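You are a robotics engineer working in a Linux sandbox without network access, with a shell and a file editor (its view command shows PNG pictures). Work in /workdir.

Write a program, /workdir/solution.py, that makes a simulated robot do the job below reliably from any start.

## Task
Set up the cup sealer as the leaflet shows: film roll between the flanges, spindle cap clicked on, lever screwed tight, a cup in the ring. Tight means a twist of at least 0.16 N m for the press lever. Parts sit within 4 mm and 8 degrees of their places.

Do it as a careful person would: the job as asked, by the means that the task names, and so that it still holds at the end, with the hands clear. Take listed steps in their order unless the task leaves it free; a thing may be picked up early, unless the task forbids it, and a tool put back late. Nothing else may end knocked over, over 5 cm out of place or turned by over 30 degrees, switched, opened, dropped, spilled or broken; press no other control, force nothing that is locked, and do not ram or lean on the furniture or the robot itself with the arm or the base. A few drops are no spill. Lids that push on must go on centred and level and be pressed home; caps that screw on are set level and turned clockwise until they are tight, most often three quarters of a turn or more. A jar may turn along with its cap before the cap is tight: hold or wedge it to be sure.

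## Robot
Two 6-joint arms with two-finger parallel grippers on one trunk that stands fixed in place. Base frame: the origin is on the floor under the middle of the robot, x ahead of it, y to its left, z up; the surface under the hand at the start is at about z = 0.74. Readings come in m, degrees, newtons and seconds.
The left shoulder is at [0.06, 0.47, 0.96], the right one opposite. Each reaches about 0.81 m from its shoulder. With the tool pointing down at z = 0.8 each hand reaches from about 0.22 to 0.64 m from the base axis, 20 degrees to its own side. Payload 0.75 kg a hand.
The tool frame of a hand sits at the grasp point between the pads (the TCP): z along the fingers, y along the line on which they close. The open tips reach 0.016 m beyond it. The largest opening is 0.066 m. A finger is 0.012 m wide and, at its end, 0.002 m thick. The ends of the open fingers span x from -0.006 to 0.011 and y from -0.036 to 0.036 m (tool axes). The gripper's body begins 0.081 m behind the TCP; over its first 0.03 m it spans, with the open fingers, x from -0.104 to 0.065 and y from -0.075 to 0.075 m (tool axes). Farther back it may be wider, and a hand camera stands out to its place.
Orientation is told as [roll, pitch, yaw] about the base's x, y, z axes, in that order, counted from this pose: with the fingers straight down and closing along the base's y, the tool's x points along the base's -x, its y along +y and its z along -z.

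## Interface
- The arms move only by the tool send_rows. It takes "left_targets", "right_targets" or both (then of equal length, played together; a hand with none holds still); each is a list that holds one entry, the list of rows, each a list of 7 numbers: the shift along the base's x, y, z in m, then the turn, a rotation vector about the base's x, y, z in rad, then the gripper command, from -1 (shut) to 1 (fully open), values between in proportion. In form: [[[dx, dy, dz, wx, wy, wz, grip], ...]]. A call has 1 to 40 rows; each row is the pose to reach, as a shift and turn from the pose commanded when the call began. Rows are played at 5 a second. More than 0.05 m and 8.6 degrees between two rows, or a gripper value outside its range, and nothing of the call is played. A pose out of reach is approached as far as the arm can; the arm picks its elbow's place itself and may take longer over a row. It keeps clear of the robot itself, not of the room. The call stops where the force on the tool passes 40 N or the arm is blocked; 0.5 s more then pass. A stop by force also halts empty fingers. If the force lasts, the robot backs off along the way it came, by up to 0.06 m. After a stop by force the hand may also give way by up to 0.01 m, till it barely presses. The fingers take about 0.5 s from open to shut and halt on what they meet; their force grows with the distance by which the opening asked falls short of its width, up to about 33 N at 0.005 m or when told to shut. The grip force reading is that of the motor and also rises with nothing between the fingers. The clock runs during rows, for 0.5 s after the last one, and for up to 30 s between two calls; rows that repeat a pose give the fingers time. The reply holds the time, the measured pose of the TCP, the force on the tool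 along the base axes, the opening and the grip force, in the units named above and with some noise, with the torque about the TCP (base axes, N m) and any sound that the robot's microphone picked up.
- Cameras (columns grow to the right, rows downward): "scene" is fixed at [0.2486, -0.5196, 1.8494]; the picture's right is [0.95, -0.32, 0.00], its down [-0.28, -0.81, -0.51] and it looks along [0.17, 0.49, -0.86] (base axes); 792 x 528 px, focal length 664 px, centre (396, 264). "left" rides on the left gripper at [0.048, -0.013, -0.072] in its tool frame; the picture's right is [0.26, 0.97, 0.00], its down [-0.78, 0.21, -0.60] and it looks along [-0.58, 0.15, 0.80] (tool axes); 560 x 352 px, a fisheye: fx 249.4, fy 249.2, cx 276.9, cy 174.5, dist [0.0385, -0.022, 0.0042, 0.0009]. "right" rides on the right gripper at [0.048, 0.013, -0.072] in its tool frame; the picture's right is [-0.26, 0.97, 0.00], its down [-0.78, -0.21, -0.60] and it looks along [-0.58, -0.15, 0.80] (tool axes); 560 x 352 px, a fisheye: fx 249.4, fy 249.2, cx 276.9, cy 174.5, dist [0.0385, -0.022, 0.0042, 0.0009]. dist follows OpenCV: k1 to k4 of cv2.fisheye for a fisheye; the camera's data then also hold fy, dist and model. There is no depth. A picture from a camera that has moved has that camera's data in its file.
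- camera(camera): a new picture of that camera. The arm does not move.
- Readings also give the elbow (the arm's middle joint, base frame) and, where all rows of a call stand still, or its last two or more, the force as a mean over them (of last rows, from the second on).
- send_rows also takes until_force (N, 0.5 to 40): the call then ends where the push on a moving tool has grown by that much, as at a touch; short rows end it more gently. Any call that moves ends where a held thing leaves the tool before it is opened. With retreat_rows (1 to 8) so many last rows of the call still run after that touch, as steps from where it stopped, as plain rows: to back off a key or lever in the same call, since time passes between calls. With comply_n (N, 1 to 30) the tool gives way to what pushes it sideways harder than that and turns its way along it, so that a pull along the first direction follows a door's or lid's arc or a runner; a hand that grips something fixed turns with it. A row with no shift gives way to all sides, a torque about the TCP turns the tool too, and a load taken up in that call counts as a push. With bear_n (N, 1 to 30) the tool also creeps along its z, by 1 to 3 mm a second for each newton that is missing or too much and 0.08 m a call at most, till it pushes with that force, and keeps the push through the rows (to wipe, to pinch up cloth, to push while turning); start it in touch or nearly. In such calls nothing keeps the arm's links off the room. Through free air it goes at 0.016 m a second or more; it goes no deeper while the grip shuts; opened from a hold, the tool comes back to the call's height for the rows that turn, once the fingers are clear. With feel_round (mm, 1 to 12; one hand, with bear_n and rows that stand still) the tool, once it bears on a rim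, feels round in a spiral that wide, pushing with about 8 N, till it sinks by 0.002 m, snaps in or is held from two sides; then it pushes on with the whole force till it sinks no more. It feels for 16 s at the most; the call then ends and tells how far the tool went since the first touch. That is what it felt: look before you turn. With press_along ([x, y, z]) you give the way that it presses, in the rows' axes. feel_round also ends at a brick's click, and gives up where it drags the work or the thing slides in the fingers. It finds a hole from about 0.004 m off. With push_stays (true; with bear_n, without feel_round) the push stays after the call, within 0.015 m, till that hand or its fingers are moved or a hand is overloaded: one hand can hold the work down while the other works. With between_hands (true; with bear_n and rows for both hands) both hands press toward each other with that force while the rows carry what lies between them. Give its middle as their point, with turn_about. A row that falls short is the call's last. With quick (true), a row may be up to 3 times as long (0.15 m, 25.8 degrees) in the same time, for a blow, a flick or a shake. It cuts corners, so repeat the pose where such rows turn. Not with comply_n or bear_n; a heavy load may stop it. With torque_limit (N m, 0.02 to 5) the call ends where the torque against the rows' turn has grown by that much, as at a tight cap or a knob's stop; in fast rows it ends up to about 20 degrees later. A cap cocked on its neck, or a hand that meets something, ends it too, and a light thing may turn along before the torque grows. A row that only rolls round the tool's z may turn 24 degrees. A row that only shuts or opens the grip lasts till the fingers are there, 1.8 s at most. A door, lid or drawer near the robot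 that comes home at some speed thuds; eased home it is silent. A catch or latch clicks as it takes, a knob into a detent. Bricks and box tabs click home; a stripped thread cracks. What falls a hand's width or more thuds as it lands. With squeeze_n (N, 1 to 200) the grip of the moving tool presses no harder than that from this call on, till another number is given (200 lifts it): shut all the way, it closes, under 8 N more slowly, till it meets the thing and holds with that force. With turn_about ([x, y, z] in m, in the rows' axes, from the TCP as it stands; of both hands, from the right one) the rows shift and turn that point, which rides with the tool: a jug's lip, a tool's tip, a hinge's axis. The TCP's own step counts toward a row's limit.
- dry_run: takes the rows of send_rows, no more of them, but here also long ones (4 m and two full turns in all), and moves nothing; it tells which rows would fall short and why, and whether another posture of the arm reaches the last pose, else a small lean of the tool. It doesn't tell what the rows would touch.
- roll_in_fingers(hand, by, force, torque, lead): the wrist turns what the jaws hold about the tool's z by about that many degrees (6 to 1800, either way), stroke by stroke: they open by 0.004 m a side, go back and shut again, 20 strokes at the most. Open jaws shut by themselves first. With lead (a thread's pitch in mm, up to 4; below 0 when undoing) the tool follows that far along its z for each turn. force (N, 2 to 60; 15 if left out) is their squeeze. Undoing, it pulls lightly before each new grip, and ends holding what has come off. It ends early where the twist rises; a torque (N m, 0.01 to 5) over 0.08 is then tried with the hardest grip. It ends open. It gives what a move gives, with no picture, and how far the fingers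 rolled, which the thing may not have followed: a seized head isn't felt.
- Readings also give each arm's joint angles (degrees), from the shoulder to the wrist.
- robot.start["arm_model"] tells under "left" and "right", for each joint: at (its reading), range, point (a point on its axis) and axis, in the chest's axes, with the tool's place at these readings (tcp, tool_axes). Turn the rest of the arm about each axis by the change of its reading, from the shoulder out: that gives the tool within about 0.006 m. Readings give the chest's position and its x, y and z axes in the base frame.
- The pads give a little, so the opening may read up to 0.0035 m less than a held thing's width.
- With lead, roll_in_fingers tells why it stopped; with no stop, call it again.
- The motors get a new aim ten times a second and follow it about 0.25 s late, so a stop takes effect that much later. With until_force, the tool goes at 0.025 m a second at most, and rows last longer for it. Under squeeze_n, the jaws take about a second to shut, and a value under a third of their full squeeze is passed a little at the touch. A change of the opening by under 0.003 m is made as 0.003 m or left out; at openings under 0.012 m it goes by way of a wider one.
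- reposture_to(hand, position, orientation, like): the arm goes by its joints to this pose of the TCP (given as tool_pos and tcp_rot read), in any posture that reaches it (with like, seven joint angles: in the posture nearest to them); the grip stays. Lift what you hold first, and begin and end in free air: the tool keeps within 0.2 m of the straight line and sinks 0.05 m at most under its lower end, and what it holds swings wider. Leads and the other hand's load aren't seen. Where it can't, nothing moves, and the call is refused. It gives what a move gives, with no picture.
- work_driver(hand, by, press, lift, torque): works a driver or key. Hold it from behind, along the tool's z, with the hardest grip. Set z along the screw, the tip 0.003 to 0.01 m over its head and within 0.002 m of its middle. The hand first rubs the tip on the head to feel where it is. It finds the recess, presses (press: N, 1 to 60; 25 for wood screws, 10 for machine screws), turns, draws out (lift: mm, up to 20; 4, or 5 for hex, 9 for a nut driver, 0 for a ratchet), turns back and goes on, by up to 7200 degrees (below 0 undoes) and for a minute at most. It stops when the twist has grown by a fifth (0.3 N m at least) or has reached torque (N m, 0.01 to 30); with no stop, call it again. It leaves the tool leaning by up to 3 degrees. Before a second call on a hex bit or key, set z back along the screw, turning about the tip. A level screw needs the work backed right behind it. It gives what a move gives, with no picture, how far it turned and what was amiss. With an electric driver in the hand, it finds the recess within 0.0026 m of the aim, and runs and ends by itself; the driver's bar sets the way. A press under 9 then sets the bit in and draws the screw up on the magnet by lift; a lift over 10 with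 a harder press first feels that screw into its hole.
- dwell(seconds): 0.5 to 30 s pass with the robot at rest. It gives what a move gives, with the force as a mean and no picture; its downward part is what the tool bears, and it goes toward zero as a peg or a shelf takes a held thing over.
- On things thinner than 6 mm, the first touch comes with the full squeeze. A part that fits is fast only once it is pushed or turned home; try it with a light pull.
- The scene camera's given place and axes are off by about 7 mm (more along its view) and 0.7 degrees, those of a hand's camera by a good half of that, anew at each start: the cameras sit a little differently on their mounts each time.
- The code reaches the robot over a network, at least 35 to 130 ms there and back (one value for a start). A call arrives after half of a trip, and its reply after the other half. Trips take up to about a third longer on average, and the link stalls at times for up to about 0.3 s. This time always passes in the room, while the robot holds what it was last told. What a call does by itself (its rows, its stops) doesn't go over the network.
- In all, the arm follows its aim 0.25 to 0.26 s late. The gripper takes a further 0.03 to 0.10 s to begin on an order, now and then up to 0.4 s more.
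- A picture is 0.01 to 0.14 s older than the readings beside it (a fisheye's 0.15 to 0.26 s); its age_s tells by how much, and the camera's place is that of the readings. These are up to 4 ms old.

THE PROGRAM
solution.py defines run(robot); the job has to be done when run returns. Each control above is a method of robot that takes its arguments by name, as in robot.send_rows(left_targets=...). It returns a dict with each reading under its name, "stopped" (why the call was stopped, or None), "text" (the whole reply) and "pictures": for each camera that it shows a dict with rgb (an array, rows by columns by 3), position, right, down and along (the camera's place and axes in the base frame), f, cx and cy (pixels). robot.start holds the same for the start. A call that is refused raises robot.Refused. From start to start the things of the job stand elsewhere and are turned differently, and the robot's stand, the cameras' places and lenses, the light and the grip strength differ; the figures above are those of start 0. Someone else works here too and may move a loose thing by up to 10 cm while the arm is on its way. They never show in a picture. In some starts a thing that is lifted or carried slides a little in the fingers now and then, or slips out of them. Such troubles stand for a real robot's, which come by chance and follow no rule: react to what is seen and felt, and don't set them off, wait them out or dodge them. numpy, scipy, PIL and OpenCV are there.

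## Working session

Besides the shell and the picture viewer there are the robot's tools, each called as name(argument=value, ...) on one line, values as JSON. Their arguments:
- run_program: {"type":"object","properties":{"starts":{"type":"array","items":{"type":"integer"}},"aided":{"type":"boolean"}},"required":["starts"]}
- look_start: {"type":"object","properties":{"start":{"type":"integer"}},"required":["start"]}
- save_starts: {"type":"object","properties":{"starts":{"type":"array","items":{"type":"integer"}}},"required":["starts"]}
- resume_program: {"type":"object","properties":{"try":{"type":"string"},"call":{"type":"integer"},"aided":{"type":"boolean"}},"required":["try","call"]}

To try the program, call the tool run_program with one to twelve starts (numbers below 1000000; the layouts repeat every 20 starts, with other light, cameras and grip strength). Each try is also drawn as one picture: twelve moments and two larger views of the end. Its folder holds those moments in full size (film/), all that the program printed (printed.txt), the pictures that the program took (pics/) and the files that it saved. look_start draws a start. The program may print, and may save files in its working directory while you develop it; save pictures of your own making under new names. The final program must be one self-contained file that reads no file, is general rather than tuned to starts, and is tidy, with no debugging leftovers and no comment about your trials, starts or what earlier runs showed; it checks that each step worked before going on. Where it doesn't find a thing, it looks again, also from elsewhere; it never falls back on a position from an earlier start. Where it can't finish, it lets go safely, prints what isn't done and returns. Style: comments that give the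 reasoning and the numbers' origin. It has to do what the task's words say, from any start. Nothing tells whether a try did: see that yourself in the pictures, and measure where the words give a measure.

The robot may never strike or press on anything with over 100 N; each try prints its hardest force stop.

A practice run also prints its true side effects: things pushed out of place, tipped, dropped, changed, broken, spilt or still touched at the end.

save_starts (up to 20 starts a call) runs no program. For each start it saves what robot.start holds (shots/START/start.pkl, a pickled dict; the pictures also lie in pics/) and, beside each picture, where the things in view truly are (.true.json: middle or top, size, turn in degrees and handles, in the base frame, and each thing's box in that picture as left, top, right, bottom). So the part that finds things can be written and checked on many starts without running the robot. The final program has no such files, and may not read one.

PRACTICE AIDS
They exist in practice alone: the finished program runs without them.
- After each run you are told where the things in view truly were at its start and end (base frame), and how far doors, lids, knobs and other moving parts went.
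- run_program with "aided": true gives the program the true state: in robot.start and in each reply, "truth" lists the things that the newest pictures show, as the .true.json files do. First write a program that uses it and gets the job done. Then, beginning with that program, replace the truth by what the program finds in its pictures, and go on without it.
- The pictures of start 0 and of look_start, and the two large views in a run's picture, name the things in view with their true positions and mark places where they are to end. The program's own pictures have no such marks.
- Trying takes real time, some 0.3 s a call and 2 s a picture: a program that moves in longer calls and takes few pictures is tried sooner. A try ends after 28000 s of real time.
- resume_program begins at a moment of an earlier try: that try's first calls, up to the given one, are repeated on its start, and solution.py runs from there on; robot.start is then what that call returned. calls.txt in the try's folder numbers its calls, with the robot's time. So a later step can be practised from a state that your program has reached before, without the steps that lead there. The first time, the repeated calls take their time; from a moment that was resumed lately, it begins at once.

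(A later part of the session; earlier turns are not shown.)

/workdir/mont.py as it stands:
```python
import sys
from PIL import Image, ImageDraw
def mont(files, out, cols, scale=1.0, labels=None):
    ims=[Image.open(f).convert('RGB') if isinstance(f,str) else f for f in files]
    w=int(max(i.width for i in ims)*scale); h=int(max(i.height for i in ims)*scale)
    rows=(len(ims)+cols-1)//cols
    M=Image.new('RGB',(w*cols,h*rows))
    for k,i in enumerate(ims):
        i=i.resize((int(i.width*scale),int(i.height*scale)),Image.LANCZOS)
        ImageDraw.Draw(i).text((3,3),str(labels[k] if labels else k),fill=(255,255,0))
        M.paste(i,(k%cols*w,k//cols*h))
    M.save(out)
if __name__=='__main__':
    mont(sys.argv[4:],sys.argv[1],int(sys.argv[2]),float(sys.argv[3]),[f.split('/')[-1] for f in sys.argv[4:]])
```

View /workdir/tmp/m434.png

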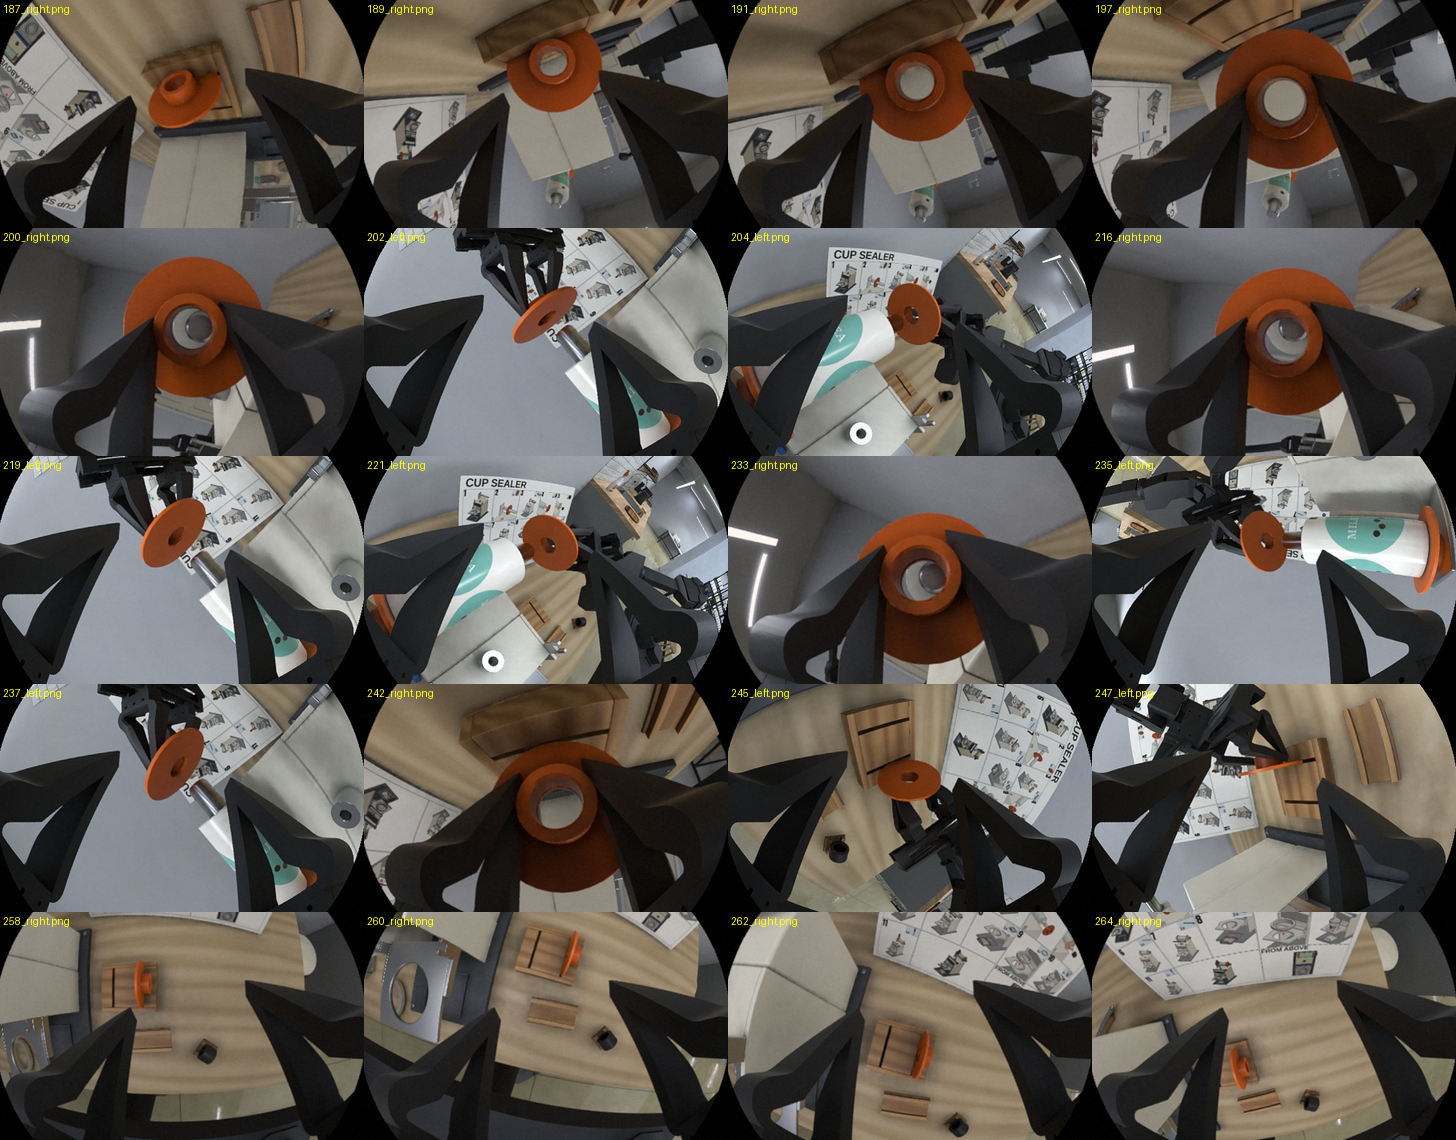

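run_program(starts=[440,441,442,443,444,445,446,447,448,449], aided=false)

```text
start 440: the program ran to its end; ended at 1819 s after 614 calls; force stops 0; side effects: none; picture: runs/065_start440/film.png
truly, at the start (base frame, m): orange flange middle [0.523, -0.117, 0.788], turned 100.0 degrees; orange flange middle [0.538, -0.198, 0.788], turned 100.0 degrees; film roll middle [0.317, -0.122, 0.776], turned 180.0 degrees; steel roller middle [0.639, 0.268, 0.766], turned 47.0 degrees; blue winder middle [0.543, 0.315, 0.766], turned 86.0 degrees; drip pan middle [0.302, 0.485, 0.756], turned 94.0 degrees; cup ring middle [0.308, 0.321, 0.75], turned -87.0 degrees; plastic cup middle [0.44, 0.289, 0.792], turned -103.0 degrees; spindle cap middle [0.388, -0.287, 0.768], turned -72.0 degrees; press lever middle [0.436, 0.478, 0.844], turned -91.0 degrees; roll rest middle [0.317, -0.122, 0.746], turned -91.0 degrees
truly, at the end (base frame, m): orange flange middle [0.565, 0.169, 1.054], turned -180.0 degrees; orange flange middle [0.565, 0.019, 1.054], turned 0.0 degrees; film roll middle [0.565, 0.094, 1.054], turned 0.0 degrees; steel roller middle [0.394, 0.099, 0.905], turned 0.0 degrees; blue winder middle [0.43, 0.092, 1.012], turned 0.0 degrees; drip pan middle [0.32, 0.1, 0.771], turned -90.0 degrees; cup ring middle [0.321, 0.101, 0.88], turned 96.0 degrees; plastic cup middle [0.322, 0.1, 0.84], turned -138.0 degrees; spindle cap middle [0.565, -0.006, 1.055], turned 0.0 degrees; press lever middle [0.478, 0.1, 1.09], turned -15.0 degrees; lever block middle [0.436, 0.478, 0.765], turned -91.0 degrees
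done: inner flange
done: film roll
done: outer flange
done: cap
done: roller
done: winder
done: pan
done: ring
done: cup
done: lever

start 441: the program ran to its end; ended at 1757 s after 586 calls; force stops 0; side effects: none; picture: runs/065_start441/film.png
truly, at the start (base frame, m): orange flange middle [0.48, -0.182, 0.788], turned 108.0 degrees; orange flange middle [0.505, -0.261, 0.788], turned 108.0 degrees; film roll middle [0.322, -0.186, 0.776], turned -149.0 degrees; steel roller middle [0.652, 0.228, 0.766], turned 91.0 degrees; blue winder middle [0.543, 0.309, 0.766], turned 86.0 degrees; drip pan middle [0.309, 0.501, 0.756], turned -53.0 degrees; cup ring middle [0.308, 0.267, 0.75], turned -91.0 degrees; plastic cup middle [0.444, 0.193, 0.792], turned -102.0 degrees; spindle cap middle [0.352, -0.325, 0.768], turned -112.0 degrees; press lever middle [0.51, 0.543, 0.753], turned -70.0 degrees
truly, at the end (base frame, m): orange flange middle [0.565, 0.119, 1.054], turned 180.0 degrees; orange flange middle [0.565, -0.032, 1.054], turned -1.0 degrees; film roll middle [0.565, 0.044, 1.054], turned 0.0 degrees; steel roller middle [0.394, 0.049, 0.905], turned 0.0 degrees; blue winder middle [0.431, 0.04, 1.012], turned 0.0 degrees; drip pan middle [0.32, 0.051, 0.771], turned -90.0 degrees; cup ring middle [0.322, 0.049, 0.88], turned -43.0 degrees; plastic cup middle [0.321, 0.049, 0.84], turned -42.0 degrees; press lever middle [0.478, 0.05, 1.09], turned 150.0 degrees; lever block middle [0.44, 0.43, 0.765], turned -90.0 degrees; cap rest middle [0.35, -0.324, 0.746], turned -112.0 degrees
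done: inner flange
done: film roll
done: outer flange
done: cap
done: roller
done: winder
done: pan
done: ring
done: cup
done: lever

start 442: the program ran to its end; ended at 2127 s after 921 calls; force stops 0; side effects: none; picture: runs/065_start442/film.png
truly, at the start (base frame, m): orange flange middle [0.53, -0.248, 0.788], turned 118.0 degrees; orange flange middle [0.569, -0.321, 0.788], turned 118.0 degrees; film roll middle [0.325, -0.262, 0.776], turned 142.0 degrees; steel roller middle [0.633, 0.25, 0.766], turned 74.0 degrees; blue winder middle [0.575, 0.229, 0.767], turned 1.0 degrees; drip pan middle [0.358, 0.479, 0.756], turned -41.0 degrees; cup ring middle [0.333, 0.187, 0.75], turned -101.0 degrees; plastic cup middle [0.48, 0.22, 0.792], turned -90.0 degrees; spindle cap middle [0.434, -0.428, 0.768], turned -72.0 degrees; press lever middle [0.54, 0.325, 0.753], turned 163.0 degrees; lever block middle [0.49, 0.38, 0.765], turned -90.0 degrees; roll rest middle [0.325, -0.262, 0.746], turned -129.0 degrees
truly, at the end (base frame, m): orange flange middle [0.615, 0.069, 1.054], turned 180.0 degrees; orange flange middle [0.615, -0.081, 1.054], turned 0.0 degrees; film roll middle [0.615, -0.006, 1.054], turned 0.0 degrees; steel roller middle [0.444, 0.0, 0.905], turned 0.0 degrees; blue winder middle [0.48, -0.01, 1.012], turned 0.0 degrees; drip pan middle [0.37, 0.0, 0.771], turned -90.0 degrees; cup ring middle [0.371, 0.001, 0.88], turned -131.0 degrees; plastic cup middle [0.371, 0.001, 0.84], turned -22.0 degrees; spindle cap middle [0.615, -0.106, 1.055], turned 0.0 degrees; press lever middle [0.528, 0.0, 1.09], turned 72.0 degrees; cap rest middle [0.434, -0.428, 0.746], turned -72.0 degrees
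done: inner flange
done: film roll
done: outer flange
done: cap
done: roller
done: winder
done: pan
ring: the ring is not where it was
done: ring
done: cup
done: lever

start 443: the program ran to its end; ended at 1676 s after 590 calls; force stops 0; side effects: none; picture: runs/065_start443/film.png
truly, at the start (base frame, m): orange flange middle [0.555, -0.161, 0.788], turned 56.0 degrees; orange flange middle [0.509, -0.229, 0.788], turned 56.0 degrees; film roll middle [0.351, -0.153, 0.776], turned -169.0 degrees; steel roller middle [0.657, 0.29, 0.766], turned 34.0 degrees; blue winder middle [0.565, 0.346, 0.766], turned 90.0 degrees; drip pan middle [0.324, 0.476, 0.756], turned -67.0 degrees; cup ring middle [0.339, 0.298, 0.75], turned -99.0 degrees; plastic cup middle [0.48, 0.32, 0.792], turned -90.0 degrees; spindle cap middle [0.356, -0.337, 0.768], turned -70.0 degrees; press lever middle [0.476, 0.394, 0.753], turned -47.0 degrees; roll rest middle [0.351, -0.153, 0.746], turned -80.0 degrees
truly, at the end (base frame, m): orange flange middle [0.615, 0.169, 1.054], turned -180.0 degrees; orange flange middle [0.615, 0.018, 1.054], turned 1.0 degrees; film roll middle [0.615, 0.094, 1.054], turned 0.0 degrees; steel roller middle [0.444, 0.101, 0.905], turned 0.0 degrees; blue winder middle [0.479, 0.091, 1.012], turned 0.0 degrees; drip pan middle [0.37, 0.101, 0.771], turned -90.0 degrees; cup ring middle [0.372, 0.1, 0.88], turned -82.0 degrees; plastic cup middle [0.373, 0.1, 0.84], turned 77.0 degrees; spindle cap middle [0.615, -0.006, 1.055], turned 0.0 degrees; press lever middle [0.528, 0.1, 1.09], turned -160.0 degrees; cap rest middle [0.354, -0.338, 0.746], turned -70.0 degrees; lever block middle [0.49, 0.48, 0.765],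 turned -90.0 degrees
done: inner flange
done: film roll
done: outer flange
done: cap
done: roller
done: winder
done: pan
done: ring
done: cup
done: lever

start 444: the program ran to its end; ended at 1943 s after 710 calls; force stops 0; side effects: none; picture: runs/065_start444/film.png
truly, at the start (base frame, m): orange flange middle [0.517, -0.204, 0.788], turned 78.0 degrees; orange flange middle [0.5, -0.285, 0.788], turned 78.0 degrees; film roll middle [0.371, -0.133, 0.776], turned 153.0 degrees; steel roller middle [0.636, 0.314, 0.766], turned 116.0 degrees; blue winder middle [0.565, 0.296, 0.766], turned 90.0 degrees; drip pan middle [0.334, 0.532, 0.756], turned -147.0 degrees; cup ring middle [0.324, 0.27, 0.75], turned -57.0 degrees; plastic cup middle [0.474, 0.262, 0.792], turned -80.0 degrees; spindle cap middle [0.385, -0.282, 0.768], turned -79.0 degrees; press lever middle [0.459, 0.368, 0.753], turned 140.0 degrees; roll rest middle [0.371, -0.133, 0.746], turned -118.0 degrees
truly, at the end (base frame, m): orange flange middle [0.615, 0.119, 1.054], turned 180.0 degrees; orange flange middle [0.615, -0.031, 1.054], turned -1.0 degrees; film roll middle [0.615, 0.044, 1.054], turned 0.0 degrees; steel roller middle [0.444, 0.049, 0.905], turned 0.0 degrees; blue winder middle [0.48, 0.04, 1.012], turned 0.0 degrees; drip pan middle [0.37, 0.051, 0.771], turned -90.0 degrees; cup ring middle [0.372, 0.051, 0.88], turned 157.0 degrees; plastic cup middle [0.372, 0.051, 0.84], turned 46.0 degrees; spindle cap middle [0.615, -0.056, 1.055], turned 0.0 degrees; press lever middle [0.528, 0.05, 1.09], turned 151.0 degrees; lever block middle [0.49, 0.43, 0.765], turned -90.0 degrees
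done: inner flange
done: film roll
done: outer flange
done: cap
done: roller
done: winder
done: pan
done: ring
done: cup
done: lever

start 445: the program ran to its end; ended at 1888 s after 685 calls; force stops 0; side effects: none; picture: runs/065_start445/film.png
truly, at the start (base frame, m): orange flange middle [0.466, -0.194, 0.788], turned 75.0 degrees; orange flange middle [0.445, -0.274, 0.788], turned 75.0 degrees; film roll middle [0.327, -0.18, 0.776], turned -169.0 degrees; steel roller middle [0.68, 0.215, 0.766], turned 130.0 degrees; blue winder middle [0.588, 0.279, 0.766], turned 77.0 degrees; drip pan middle [0.352, 0.501, 0.756], turned 119.0 degrees; cup ring middle [0.336, 0.308, 0.75], turned -113.0 degrees; plastic cup middle [0.48, 0.257, 0.792], turned -86.0 degrees; spindle cap middle [0.42, -0.362, 0.768], turned -56.0 degrees; press lever middle [0.562, 0.411, 0.753], turned -33.0 degrees; roll rest middle [0.327, -0.18, 0.746], turned -80.0 degrees; flange rest middle [0.456, -0.234, 0.753], turned -105.0 degrees
truly, at the end (base frame, m): orange flange middle [0.615, 0.119, 1.054], turned 180.0 degrees; orange flange middle [0.615, -0.031, 1.054], turned 0.0 degrees; film roll middle [0.615, 0.044, 1.054], turned 0.0 degrees; steel roller middle [0.444, 0.05, 0.905], turned 0.0 degrees; blue winder middle [0.48, 0.041, 1.012], turned 0.0 degrees; drip pan middle [0.37, 0.051, 0.771], turned -90.0 degrees; cup ring middle [0.372, 0.051, 0.88], turned 92.0 degrees; plastic cup middle [0.372, 0.051, 0.84], turned -10.0 degrees; spindle cap middle [0.615, -0.056, 1.055], turned 0.0 degrees; press lever middle [0.528, 0.05, 1.09], turned -86.0 degrees; lever block middle [0.49, 0.43, 0.765], turned -90.0 degrees; cap rest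 middle [0.421, -0.361, 0.746], turned -55.0 degrees
done: inner flange
done: film roll
done: outer flange
done: cap
roller: the roller has not stayed in its place
done: roller
done: winder
done: pan
done: ring
done: cup
done: lever

start 446: the program ran to its end; ended at 1712 s after 595 calls; force stops 0; side effects: none; picture: runs/065_start446/film.png
truly, at the start (base frame, m): orange flange middle [0.52, -0.135, 0.788], turned 106.0 degrees; orange flange middle [0.542, -0.214, 0.788], turned 106.0 degrees; film roll middle [0.383, -0.139, 0.776], turned 152.0 degrees; steel roller middle [0.724, 0.3, 0.766], turned 62.0 degrees; blue winder middle [0.618, 0.327, 0.766], turned 63.0 degrees; drip pan middle [0.348, 0.488, 0.756], turned 57.0 degrees; cup ring middle [0.33, 0.285, 0.75], turned -76.0 degrees; plastic cup middle [0.493, 0.313, 0.792], turned -91.0 degrees; spindle cap middle [0.445, -0.284, 0.768], turned -95.0 degrees; press lever middle [0.536, 0.584, 0.753], turned -174.0 degrees; roll rest middle [0.383, -0.139, 0.746], turned -119.0 degrees
truly, at the end (base frame, m): orange flange middle [0.615, 0.169, 1.054], turned -180.0 degrees; orange flange middle [0.615, 0.019, 1.054], turned 1.0 degrees; film roll middle [0.615, 0.094, 1.054], turned 0.0 degrees; steel roller middle [0.444, 0.099, 0.905], turned 0.0 degrees; blue winder middle [0.48, 0.09, 1.012], turned 0.0 degrees; drip pan middle [0.37, 0.101, 0.771], turned -90.0 degrees; cup ring middle [0.372, 0.101, 0.88], turned 152.0 degrees; plastic cup middle [0.372, 0.1, 0.84], turned -178.0 degrees; spindle cap middle [0.615, -0.006, 1.055], turned 0.0 degrees; press lever middle [0.528, 0.1, 1.09], turned 119.0 degrees; lever block middle [0.49, 0.48, 0.765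], turned -90.0 degrees
done: inner flange
done: film roll
done: outer flange
done: cap
done: roller
done: winder
pan: the pan is not where it was
done: pan
done: ring
done: cup
done: lever

start 447: the program ran to its end; ended at 2234 s after 879 calls; force stops 0; side effects: none; picture: runs/065_start447/film.png
truly, at the start (base frame, m): orange flange middle [0.551, -0.196, 0.788], turned 109.0 degrees; orange flange middle [0.579, -0.274, 0.788], turned 109.0 degrees; film roll middle [0.433, -0.2, 0.776], turned -170.0 degrees; steel roller middle [0.688, 0.289, 0.766], turned 115.0 degrees; blue winder middle [0.578, 0.26, 0.766], turned 172.0 degrees; drip pan middle [0.323, 0.47, 0.756], turned -173.0 degrees; cup ring middle [0.332, 0.28, 0.75], turned -111.0 degrees; plastic cup middle [0.485, 0.29, 0.792], turned -86.0 degrees; spindle cap middle [0.377, -0.316, 0.768], turned -116.0 degrees; press lever middle [0.46, 0.5, 0.753], turned -110.0 degrees; roll rest middle [0.433, -0.2, 0.746], turned -80.0 degrees; cap rest middle [0.377, -0.315, 0.746], turned -116.0 degrees
truly, at the end (base frame, m): orange flange middle [0.615, 0.119, 1.054], turned -180.0 degrees; orange flange middle [0.615, -0.031, 1.054], turned 0.0 degrees; film roll middle [0.615, 0.044, 1.054], turned 0.0 degrees; steel roller middle [0.444, 0.049, 0.905], turned 0.0 degrees; blue winder middle [0.481, 0.04, 1.012], turned 0.0 degrees; drip pan middle [0.37, 0.051, 0.771], turned -90.0 degrees; cup ring middle [0.372, 0.051, 0.88], turned 75.0 degrees; plastic cup middle [0.372, 0.051, 0.84], turned -17.0 degrees; spindle cap middle [0.615, -0.056, 1.055], turned 0.0 degrees; press lever middle [0.528, 0.05, 1.09], turned 150.0 degrees; lever block middle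 [0.49, 0.43, 0.765], turned -90.0 degrees; cap rest middle [0.376, -0.315, 0.746], turned -117.0 degrees
done: inner flange
done: film roll
done: outer flange
done: cap
done: roller
done: winder
done: pan
done: ring
done: cup
done: lever

start 448: the program ran to its end; ended at 1907 s after 767 calls; force stops 0; side effects: none; picture: runs/065_start448/film.png
truly, at the start (base frame, m): orange flange middle [0.525, -0.235, 0.788], turned 105.0 degrees; orange flange middle [0.547, -0.314, 0.788], turned 105.0 degrees; film roll middle [0.377, -0.178, 0.776], turned 155.0 degrees; steel roller middle [0.674, 0.198, 0.766], turned 104.0 degrees; blue winder middle [0.568, 0.255, 0.766], turned 95.0 degrees; drip pan middle [0.365, 0.356, 0.756], turned -47.0 degrees; cup ring middle [0.337, 0.186, 0.75], turned -92.0 degrees; plastic cup middle [0.466, 0.208, 0.792], turned -93.0 degrees; spindle cap middle [0.56, -0.443, 0.768], turned -71.0 degrees; press lever middle [0.576, 0.487, 0.753], turned -44.0 degrees; roll rest middle [0.377, -0.177, 0.746], turned -111.0 degrees
truly, at the end (base frame, m): orange flange middle [0.615, 0.069, 1.054], turned -180.0 degrees; orange flange middle [0.615, -0.081, 1.054], turned -1.0 degrees; film roll middle [0.615, -0.006, 1.054], turned 0.0 degrees; steel roller middle [0.445, -0.001, 0.905], turned 0.0 degrees; blue winder middle [0.48, -0.01, 1.012], turned 0.0 degrees; drip pan middle [0.37, -0.001, 0.771], turned -90.0 degrees; cup ring middle [0.372, 0.0, 0.88], turned -73.0 degrees; plastic cup middle [0.371, -0.001, 0.84], turned -52.0 degrees; spindle cap middle [0.615, -0.106, 1.055], turned 0.0 degrees; press lever middle [0.528, 0.0, 1.09], turned 148.0 degrees
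done: inner flange
done: film roll
done: outer flange
done: cap
done: roller
done: winder
done: pan
done: ring
done: cup
done: lever

start 449: the program ran to its end; ended at 1718 s after 630 calls; force stops 0; side effects: none; picture: runs/065_start449/film.png
truly, at the start (base frame, m): orange flange middle [0.548, -0.15, 0.788], turned 100.0 degrees; orange flange middle [0.563, -0.231, 0.788], turned 100.0 degrees; film roll middle [0.382, -0.119, 0.776], turned -150.0 degrees; steel roller middle [0.733, 0.283, 0.766], turned 60.0 degrees; blue winder middle [0.612, 0.361, 0.766], turned 88.0 degrees; drip pan middle [0.356, 0.446, 0.756], turned 177.0 degrees; cup ring middle [0.355, 0.276, 0.75], turned -90.0 degrees; plastic cup middle [0.492, 0.347, 0.792], turned -116.0 degrees; spindle cap middle [0.496, -0.319, 0.768], turned -116.0 degrees; press lever middle [0.494, 0.51, 0.844], turned -101.0 degrees; roll rest middle [0.382, -0.119, 0.746], turned -61.0 degrees
truly, at the end (base frame, m): orange flange middle [0.615, 0.169, 1.054], turned -180.0 degrees; orange flange middle [0.615, 0.019, 1.054], turned 0.0 degrees; film roll middle [0.615, 0.094, 1.054], turned 0.0 degrees; steel roller middle [0.445, 0.1, 0.905], turned 0.0 degrees; blue winder middle [0.48, 0.09, 1.012], turned 0.0 degrees; drip pan middle [0.37, 0.101, 0.771], turned -90.0 degrees; cup ring middle [0.371, 0.1, 0.88], turned -16.0 degrees; plastic cup middle [0.372, 0.1, 0.84], turned 173.0 degrees; spindle cap middle [0.615, -0.006, 1.055], turned 0.0 degrees; press lever middle [0.528, 0.1, 1.09], turned -102.0 degrees; lever block middle [0.494, 0.51, 0.765], turned -101.0 degrees
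done: inner flange
done: film roll
done: outer flange
done: cap
done: roller
done: winder
done: pan
done: ring
done: cup
done: lever
```

```bash
cd /workdir; ls runs/065_start441/film; ls runs/065_start441/pics | grep png | paste - - - - - - - -; echo; ls runs/065_start445/pics | grep png | paste - - - - - - - -
```

```text
00_0s.png
01_35s.png
02_99s.png
03_177s.png
04_262s.png
05_386s.png
06_600s.png
07_852s.png
08_1052s.png
09_1244s.png
10_1535s.png
11_1757s.png
000_left.png	000_right.png	000_scene.png	001_scene.png	002_right.png	003_left.png	009_right.png	012_right.png
015_right.png	018_right.png	020_right.png	023_right.png	025_right.png	028_right.png	030_right.png	035_left.png
038_left.png	044_left.png	047_left.png	049_left.png	052_left.png	054_left.png	057_left.png	059_left.png
063_right.png	066_right.png	069_right.png	074_right.png	077_right.png	079_left.png	082_left.png	091_right.png
094_right.png	099_left.png	103_left.png	111_left.png	113_left.png	117_right.png	120_right.png	123_right.png
128_right.png	131_right.png	133_left.png	135_left.png	144_right.png	148_right.png	152_left.png	154_left.png
161_left.png	164_left.png	167_right.png	170_right.png	172_right.png	176_right.png	178_right.png	181_left.png
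183_left.png	194_right.png	196_right.png	198_right.png	202_right.png	204_right.png	208_right.png	212_right.png
214_left.png	216_left.png	226_right.png	228_right.png	232_left.png	234_left.png	237_left.png	241_left.png
245_left.png	247_right.png	249_right.png	260_left.png	262_left.png	264_left.png	268_left.png	270_left.png
272_left.png	276_left.png	278_left.png	281_right.png	283_right.png	293_left.png	295_left.png	298_left.png
300_left.png	302_left.png	305_left.png	310_left.png	316_left.png	318_right.png	320_right.png	333_left.png
335_left.png	338_left.png	346_left.png	349_left.png	354_right.png	365_right.png	368_right.png	372_left.png
376_left.png	378_left.png	382_left.png	385_left.png	387_right.png	389_right.png	400_left.png	402_left.png
404_left.png	407_left.png	409_left.png	413_left.png	417_left.png	419_right.png	421_right.png	431_left.png
433_left.png	436_left.png	438_left.png	440_left.png	444_left.png	447_left.png	449_right.png	451_right.png
461_left.png	463_left.png	465_left.png	467_left.png	627_left.png	629_left.png	632_right.png	634_right.png
636_right.png	638_right.png	639_right.png	641_right.png	643_right.png			

000_left.png	000_right.png	000_scene.png	001_scene.png	002_right.png	003_left.png	009_right.png	012_right.png
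018_right.png	021_right.png	023_right.png	026_right.png	028_right.png	031_right.png	033_right.png	037_left.png
040_left.png	045_left.png	048_left.png	050_left.png	053_left.png	055_left.png	058_left.png	060_left.png
064_right.png	067_right.png	070_right.png	075_right.png	077_right.png	080_left.png	082_left.png	095_right.png
098_right.png	100_right.png	104_right.png	113_right.png	115_right.png	119_right.png	122_right.png	131_right.png
133_right.png	137_left.png	139_left.png	147_left.png	149_left.png	153_left.png	155_left.png	163_left.png
165_left.png	169_right.png	171_right.png	173_right.png	177_right.png	180_right.png	182_left.png	184_left.png
194_right.png	197_right.png	201_left.png	204_left.png	212_left.png	214_left.png	218_right.png	220_right.png
223_right.png	227_right.png	230_right.png	232_left.png	234_left.png	244_right.png	246_right.png	248_right.png
251_right.png	260_right.png	262_right.png	264_right.png	268_right.png	270_right.png	274_right.png	276_right.png
278_left.png	280_left.png	291_right.png	294_right.png	298_left.png	300_left.png	303_left.png	309_left.png
313_left.png	315_right.png	317_right.png	326_left.png	328_left.png	331_left.png	334_left.png	336_left.png
339_left.png	341_left.png	343_left.png	344_left.png	346_left.png	348_left.png	352_left.png	354_left.png
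357_left.png	362_left.png	365_left.png	367_right.png	369_right.png	379_left.png	381_left.png	383_left.png
385_left.png	388_left.png	390_left.png	394_left.png	397_left.png	399_right.png	401_right.png	413_left.png
415_left.png	419_left.png	429_left.png	432_left.png	435_left.png	438_left.png	440_left.png	446_left.png
450_left.png	452_right.png	454_right.png	466_left.png	469_left.png	471_left.png	475_left.png	477_left.png
481_left.png	484_left.png	486_right.png	488_right.png	500_left.png	502_left.png	504_left.png	506_left.png
508_left.png	512_left.png	515_left.png	517_right.png	519_right.png	530_left.png	532_left.png	534_left.png
536_left.png	730_left.png	732_left.png	734_right.png	736_right.png	738_right.png	739_right.png	741_right.png
743_right.png							
```

View /workdir/runs/065_start441/film.png

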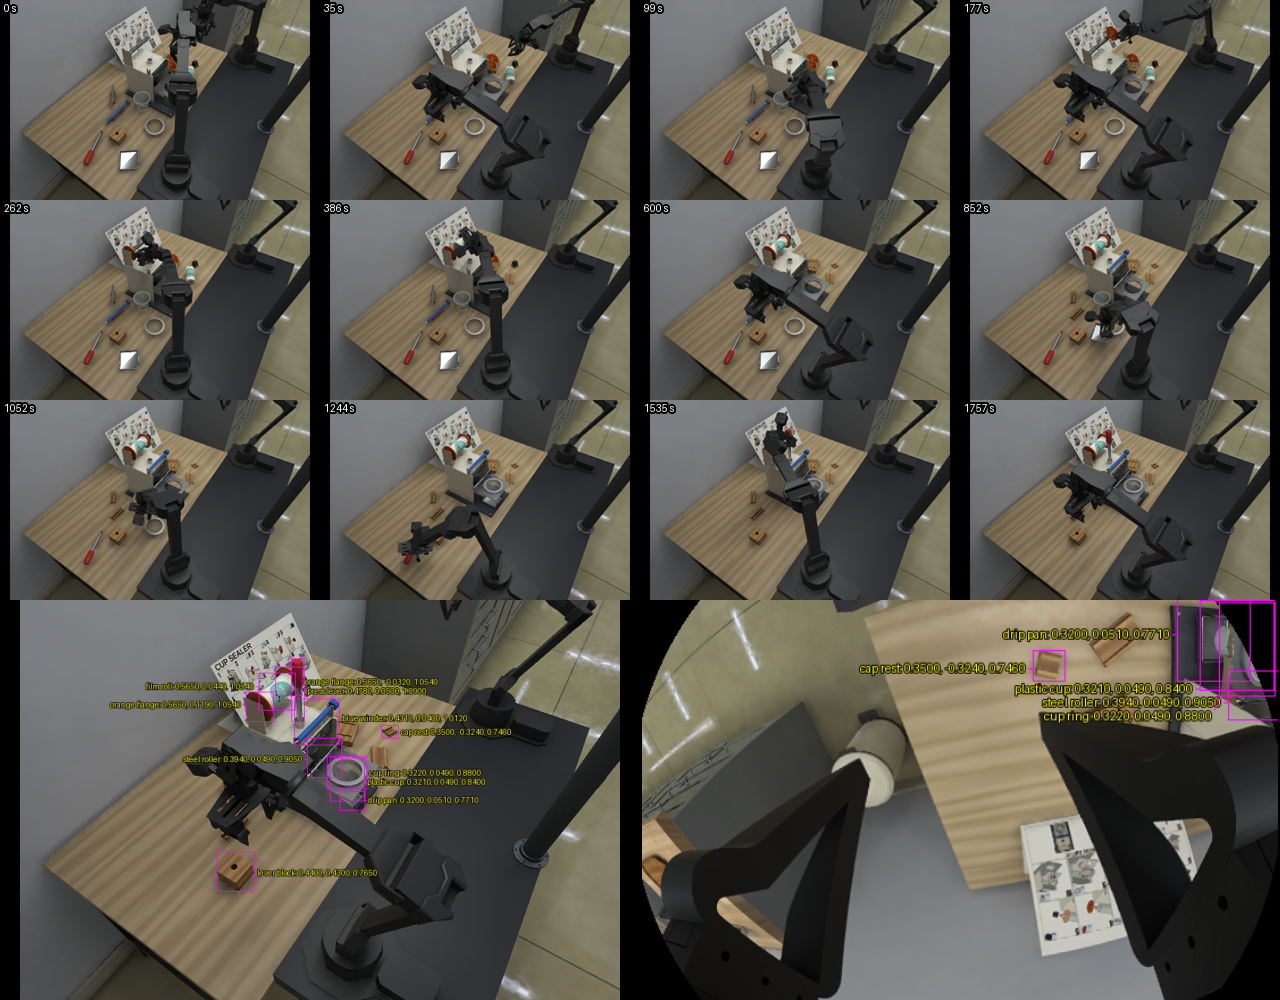

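View /workdir/runs/065_start445/film.png

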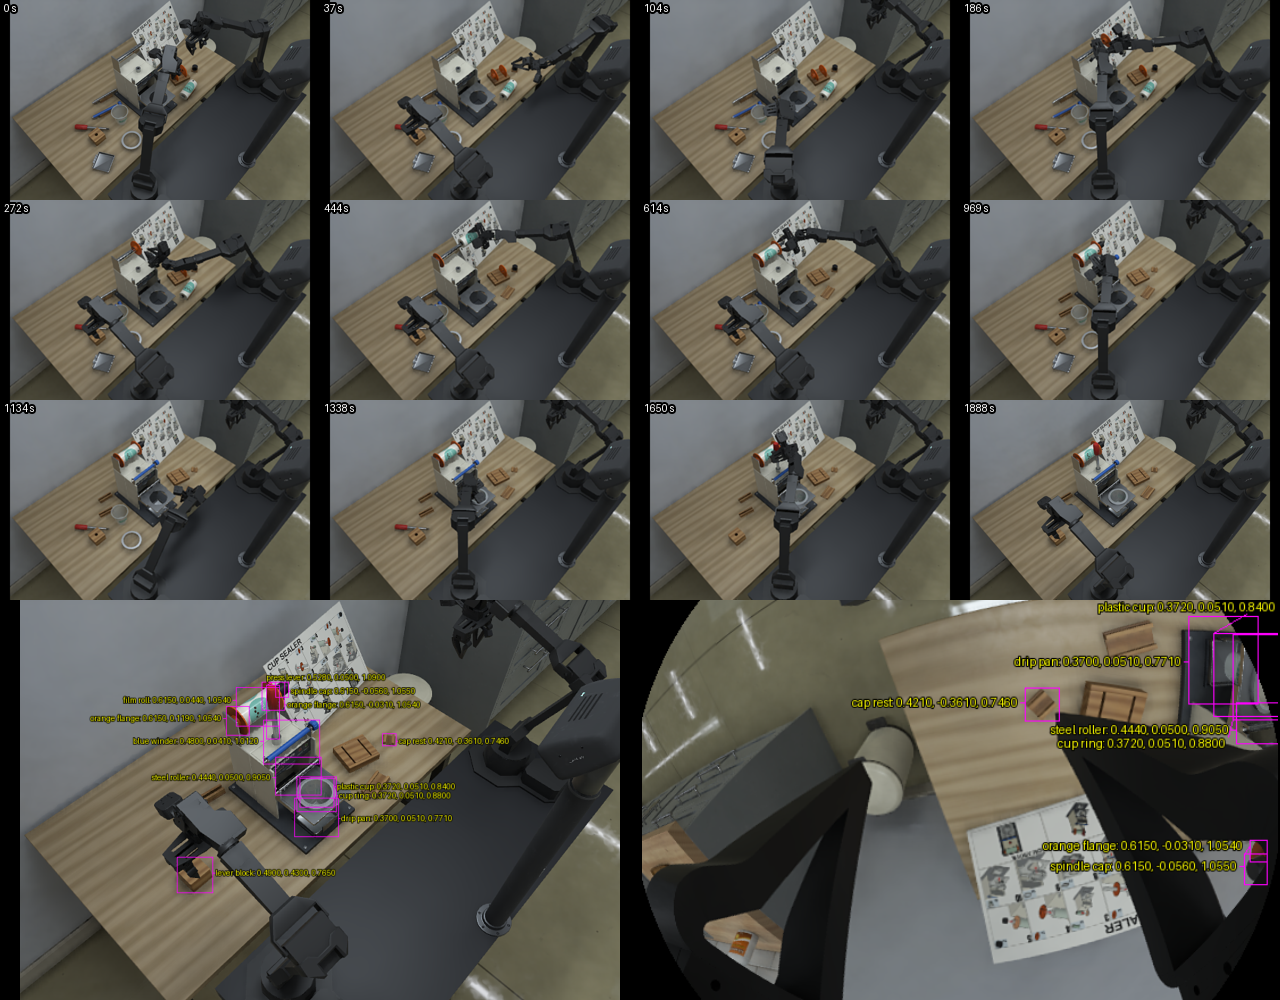

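```bash
cd /workdir/runs; python3 /workdir/mont.py /workdir/tmp/m441.png 3 0.85 065_start441/pics/226_right.png 065_start441/pics/228_right.png 065_start441/pics/632_right.png 065_start441/pics/634_right.png 065_start441/pics/636_right.png 065_start441/pics/638_right.png 065_start441/pics/639_right.png 065_start441/pics/641_right.png 065_start441/pics/643_right.png; python3 /workdir/mont.py /workdir/tmp/m445.png 4 0.65 065_start445/pics/{313_left,315_right,317_right,326_left,328_left,331_left,334_left,336_left,339_left,341_left,343_left,344_left,346_left,348_left,352_left,354_left,357_left,362_left,365_left,367_right,369_right,379_left,381_left,383_left}.png
```

```text
(no output)
```

View /workdir/tmp/m441.png

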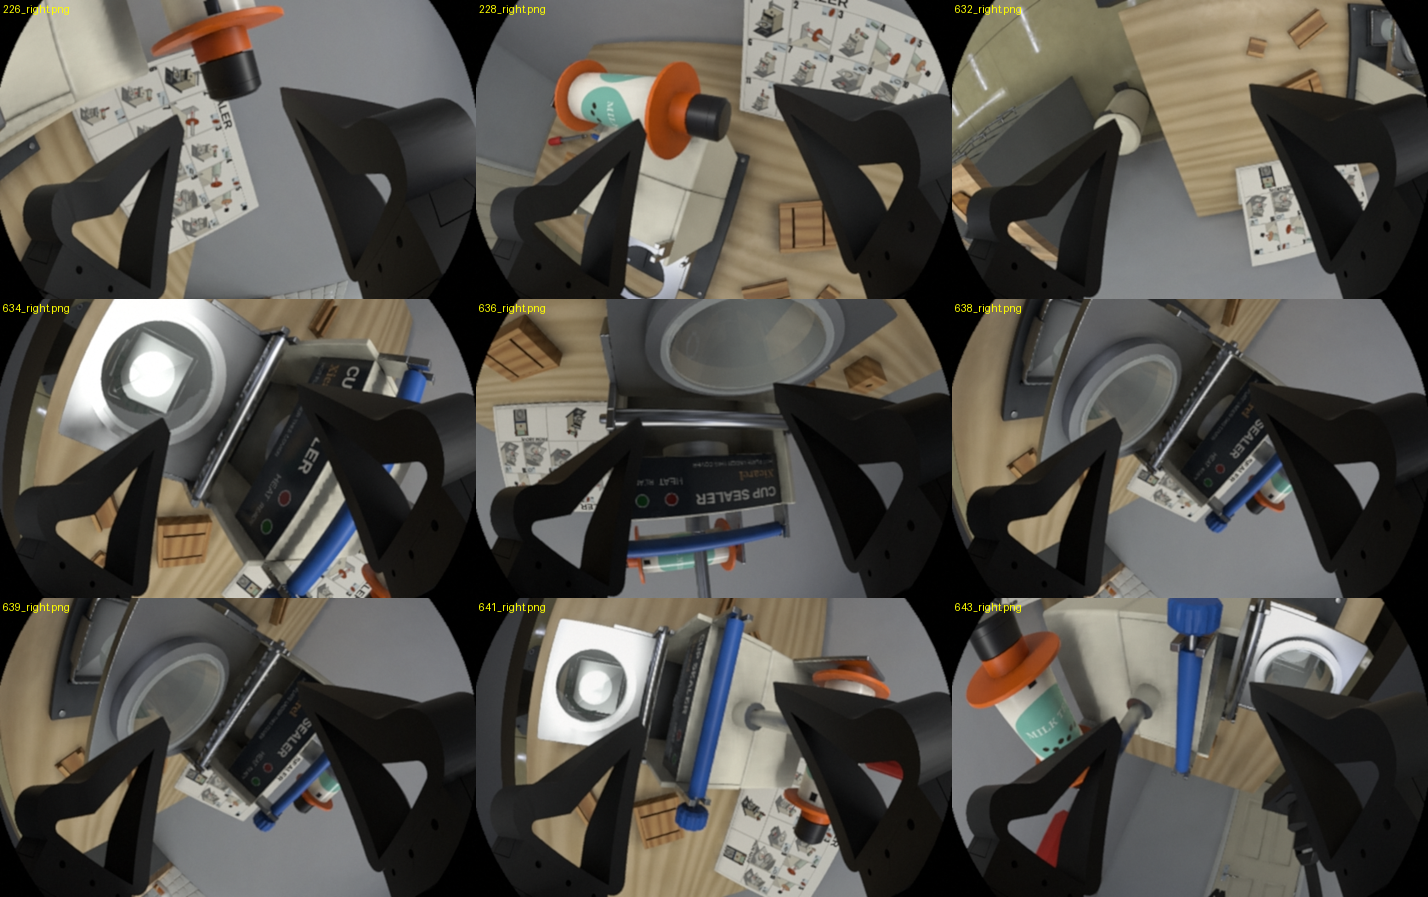

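View /workdir/tmp/m445.png

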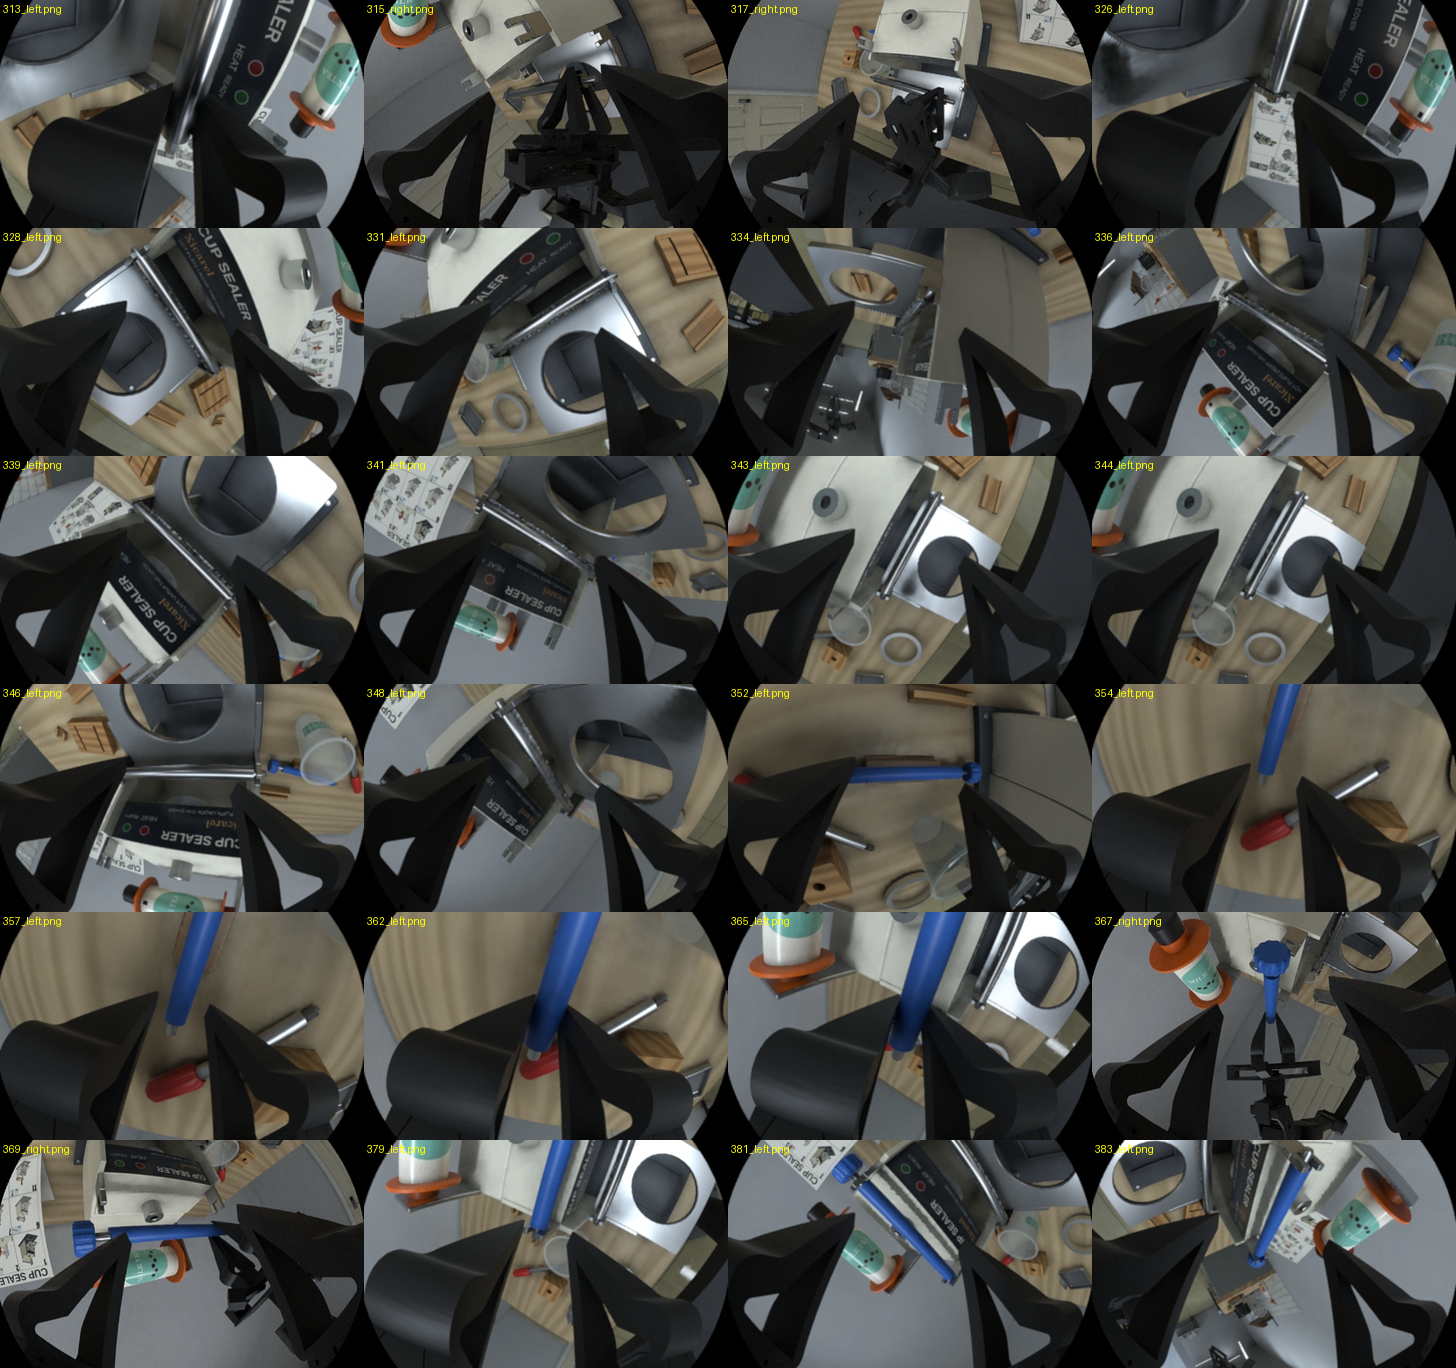

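```bash
cd /workdir; cmp solution.py runs/065_start449/solution.py && echo "same as tried"; python3 -m py_compile solution.py && echo compiles; grep -n "^import\|^from" solution.py; echo "--- file access / aids / leftovers:"; grep -n -i "open(\|imwrite\|imread\|pickle\|\.save\|np\.load\|truth\|debug\|TODO\|trial\|earlier run\|start [0-9]" solution.py; echo "--- prints:"; grep -n "print(" solution.py; grep -h -v "^done" runs/06[45]_start4[34]*/printed.txt | cut -c1-110
```

```text
same as tried
compiles
14:import copy
15:import functools
16:import math
18:import cv2
19:import numpy as np
20:from scipy.spatial import cKDTree
21:from scipy.spatial.transform import Rotation
--- file access / aids / leftovers:
1494:        self.open = [self._open(view) for view in views]
1497:    def _open(view):
--- prints:
2062:                print("looking round: %s" % trouble)
2632:                    print("done: %s" % part.name)
2635:                print("%s: %s" % (part.name, trouble))
2648:                print("clearing away: %s" % trouble)
2768:        print("%s; not done: %s" % (trouble, ", ".join(part.name for part in job.left())))
inner flange: the right arm was stopped: stopped in row 7 (right hand): the force on the tool passed its limit
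pan: the pan is not where it was
lever: the lever is not where it was
pan: the left arm was stopped: stopped in row 6 (left hand): the held thing left the tool; the commanded pose 
outer flange: the right arm was stopped: stopped in row 9 (right hand): the force on the tool passed its limit
outer flange: the right arm was stopped: stopped in row 13 (right hand): the force on the tool passed its limi
outer flange: a straight move of the right hand leaves its reach
pan: the left arm was stopped: stopped in row 8 (left hand): the held thing left the tool; the commanded pose 
ring: the ring is not where it was
ring: the ring is not where it was
roller: the roller has not stayed in its place
pan: the pan is not where it was
```

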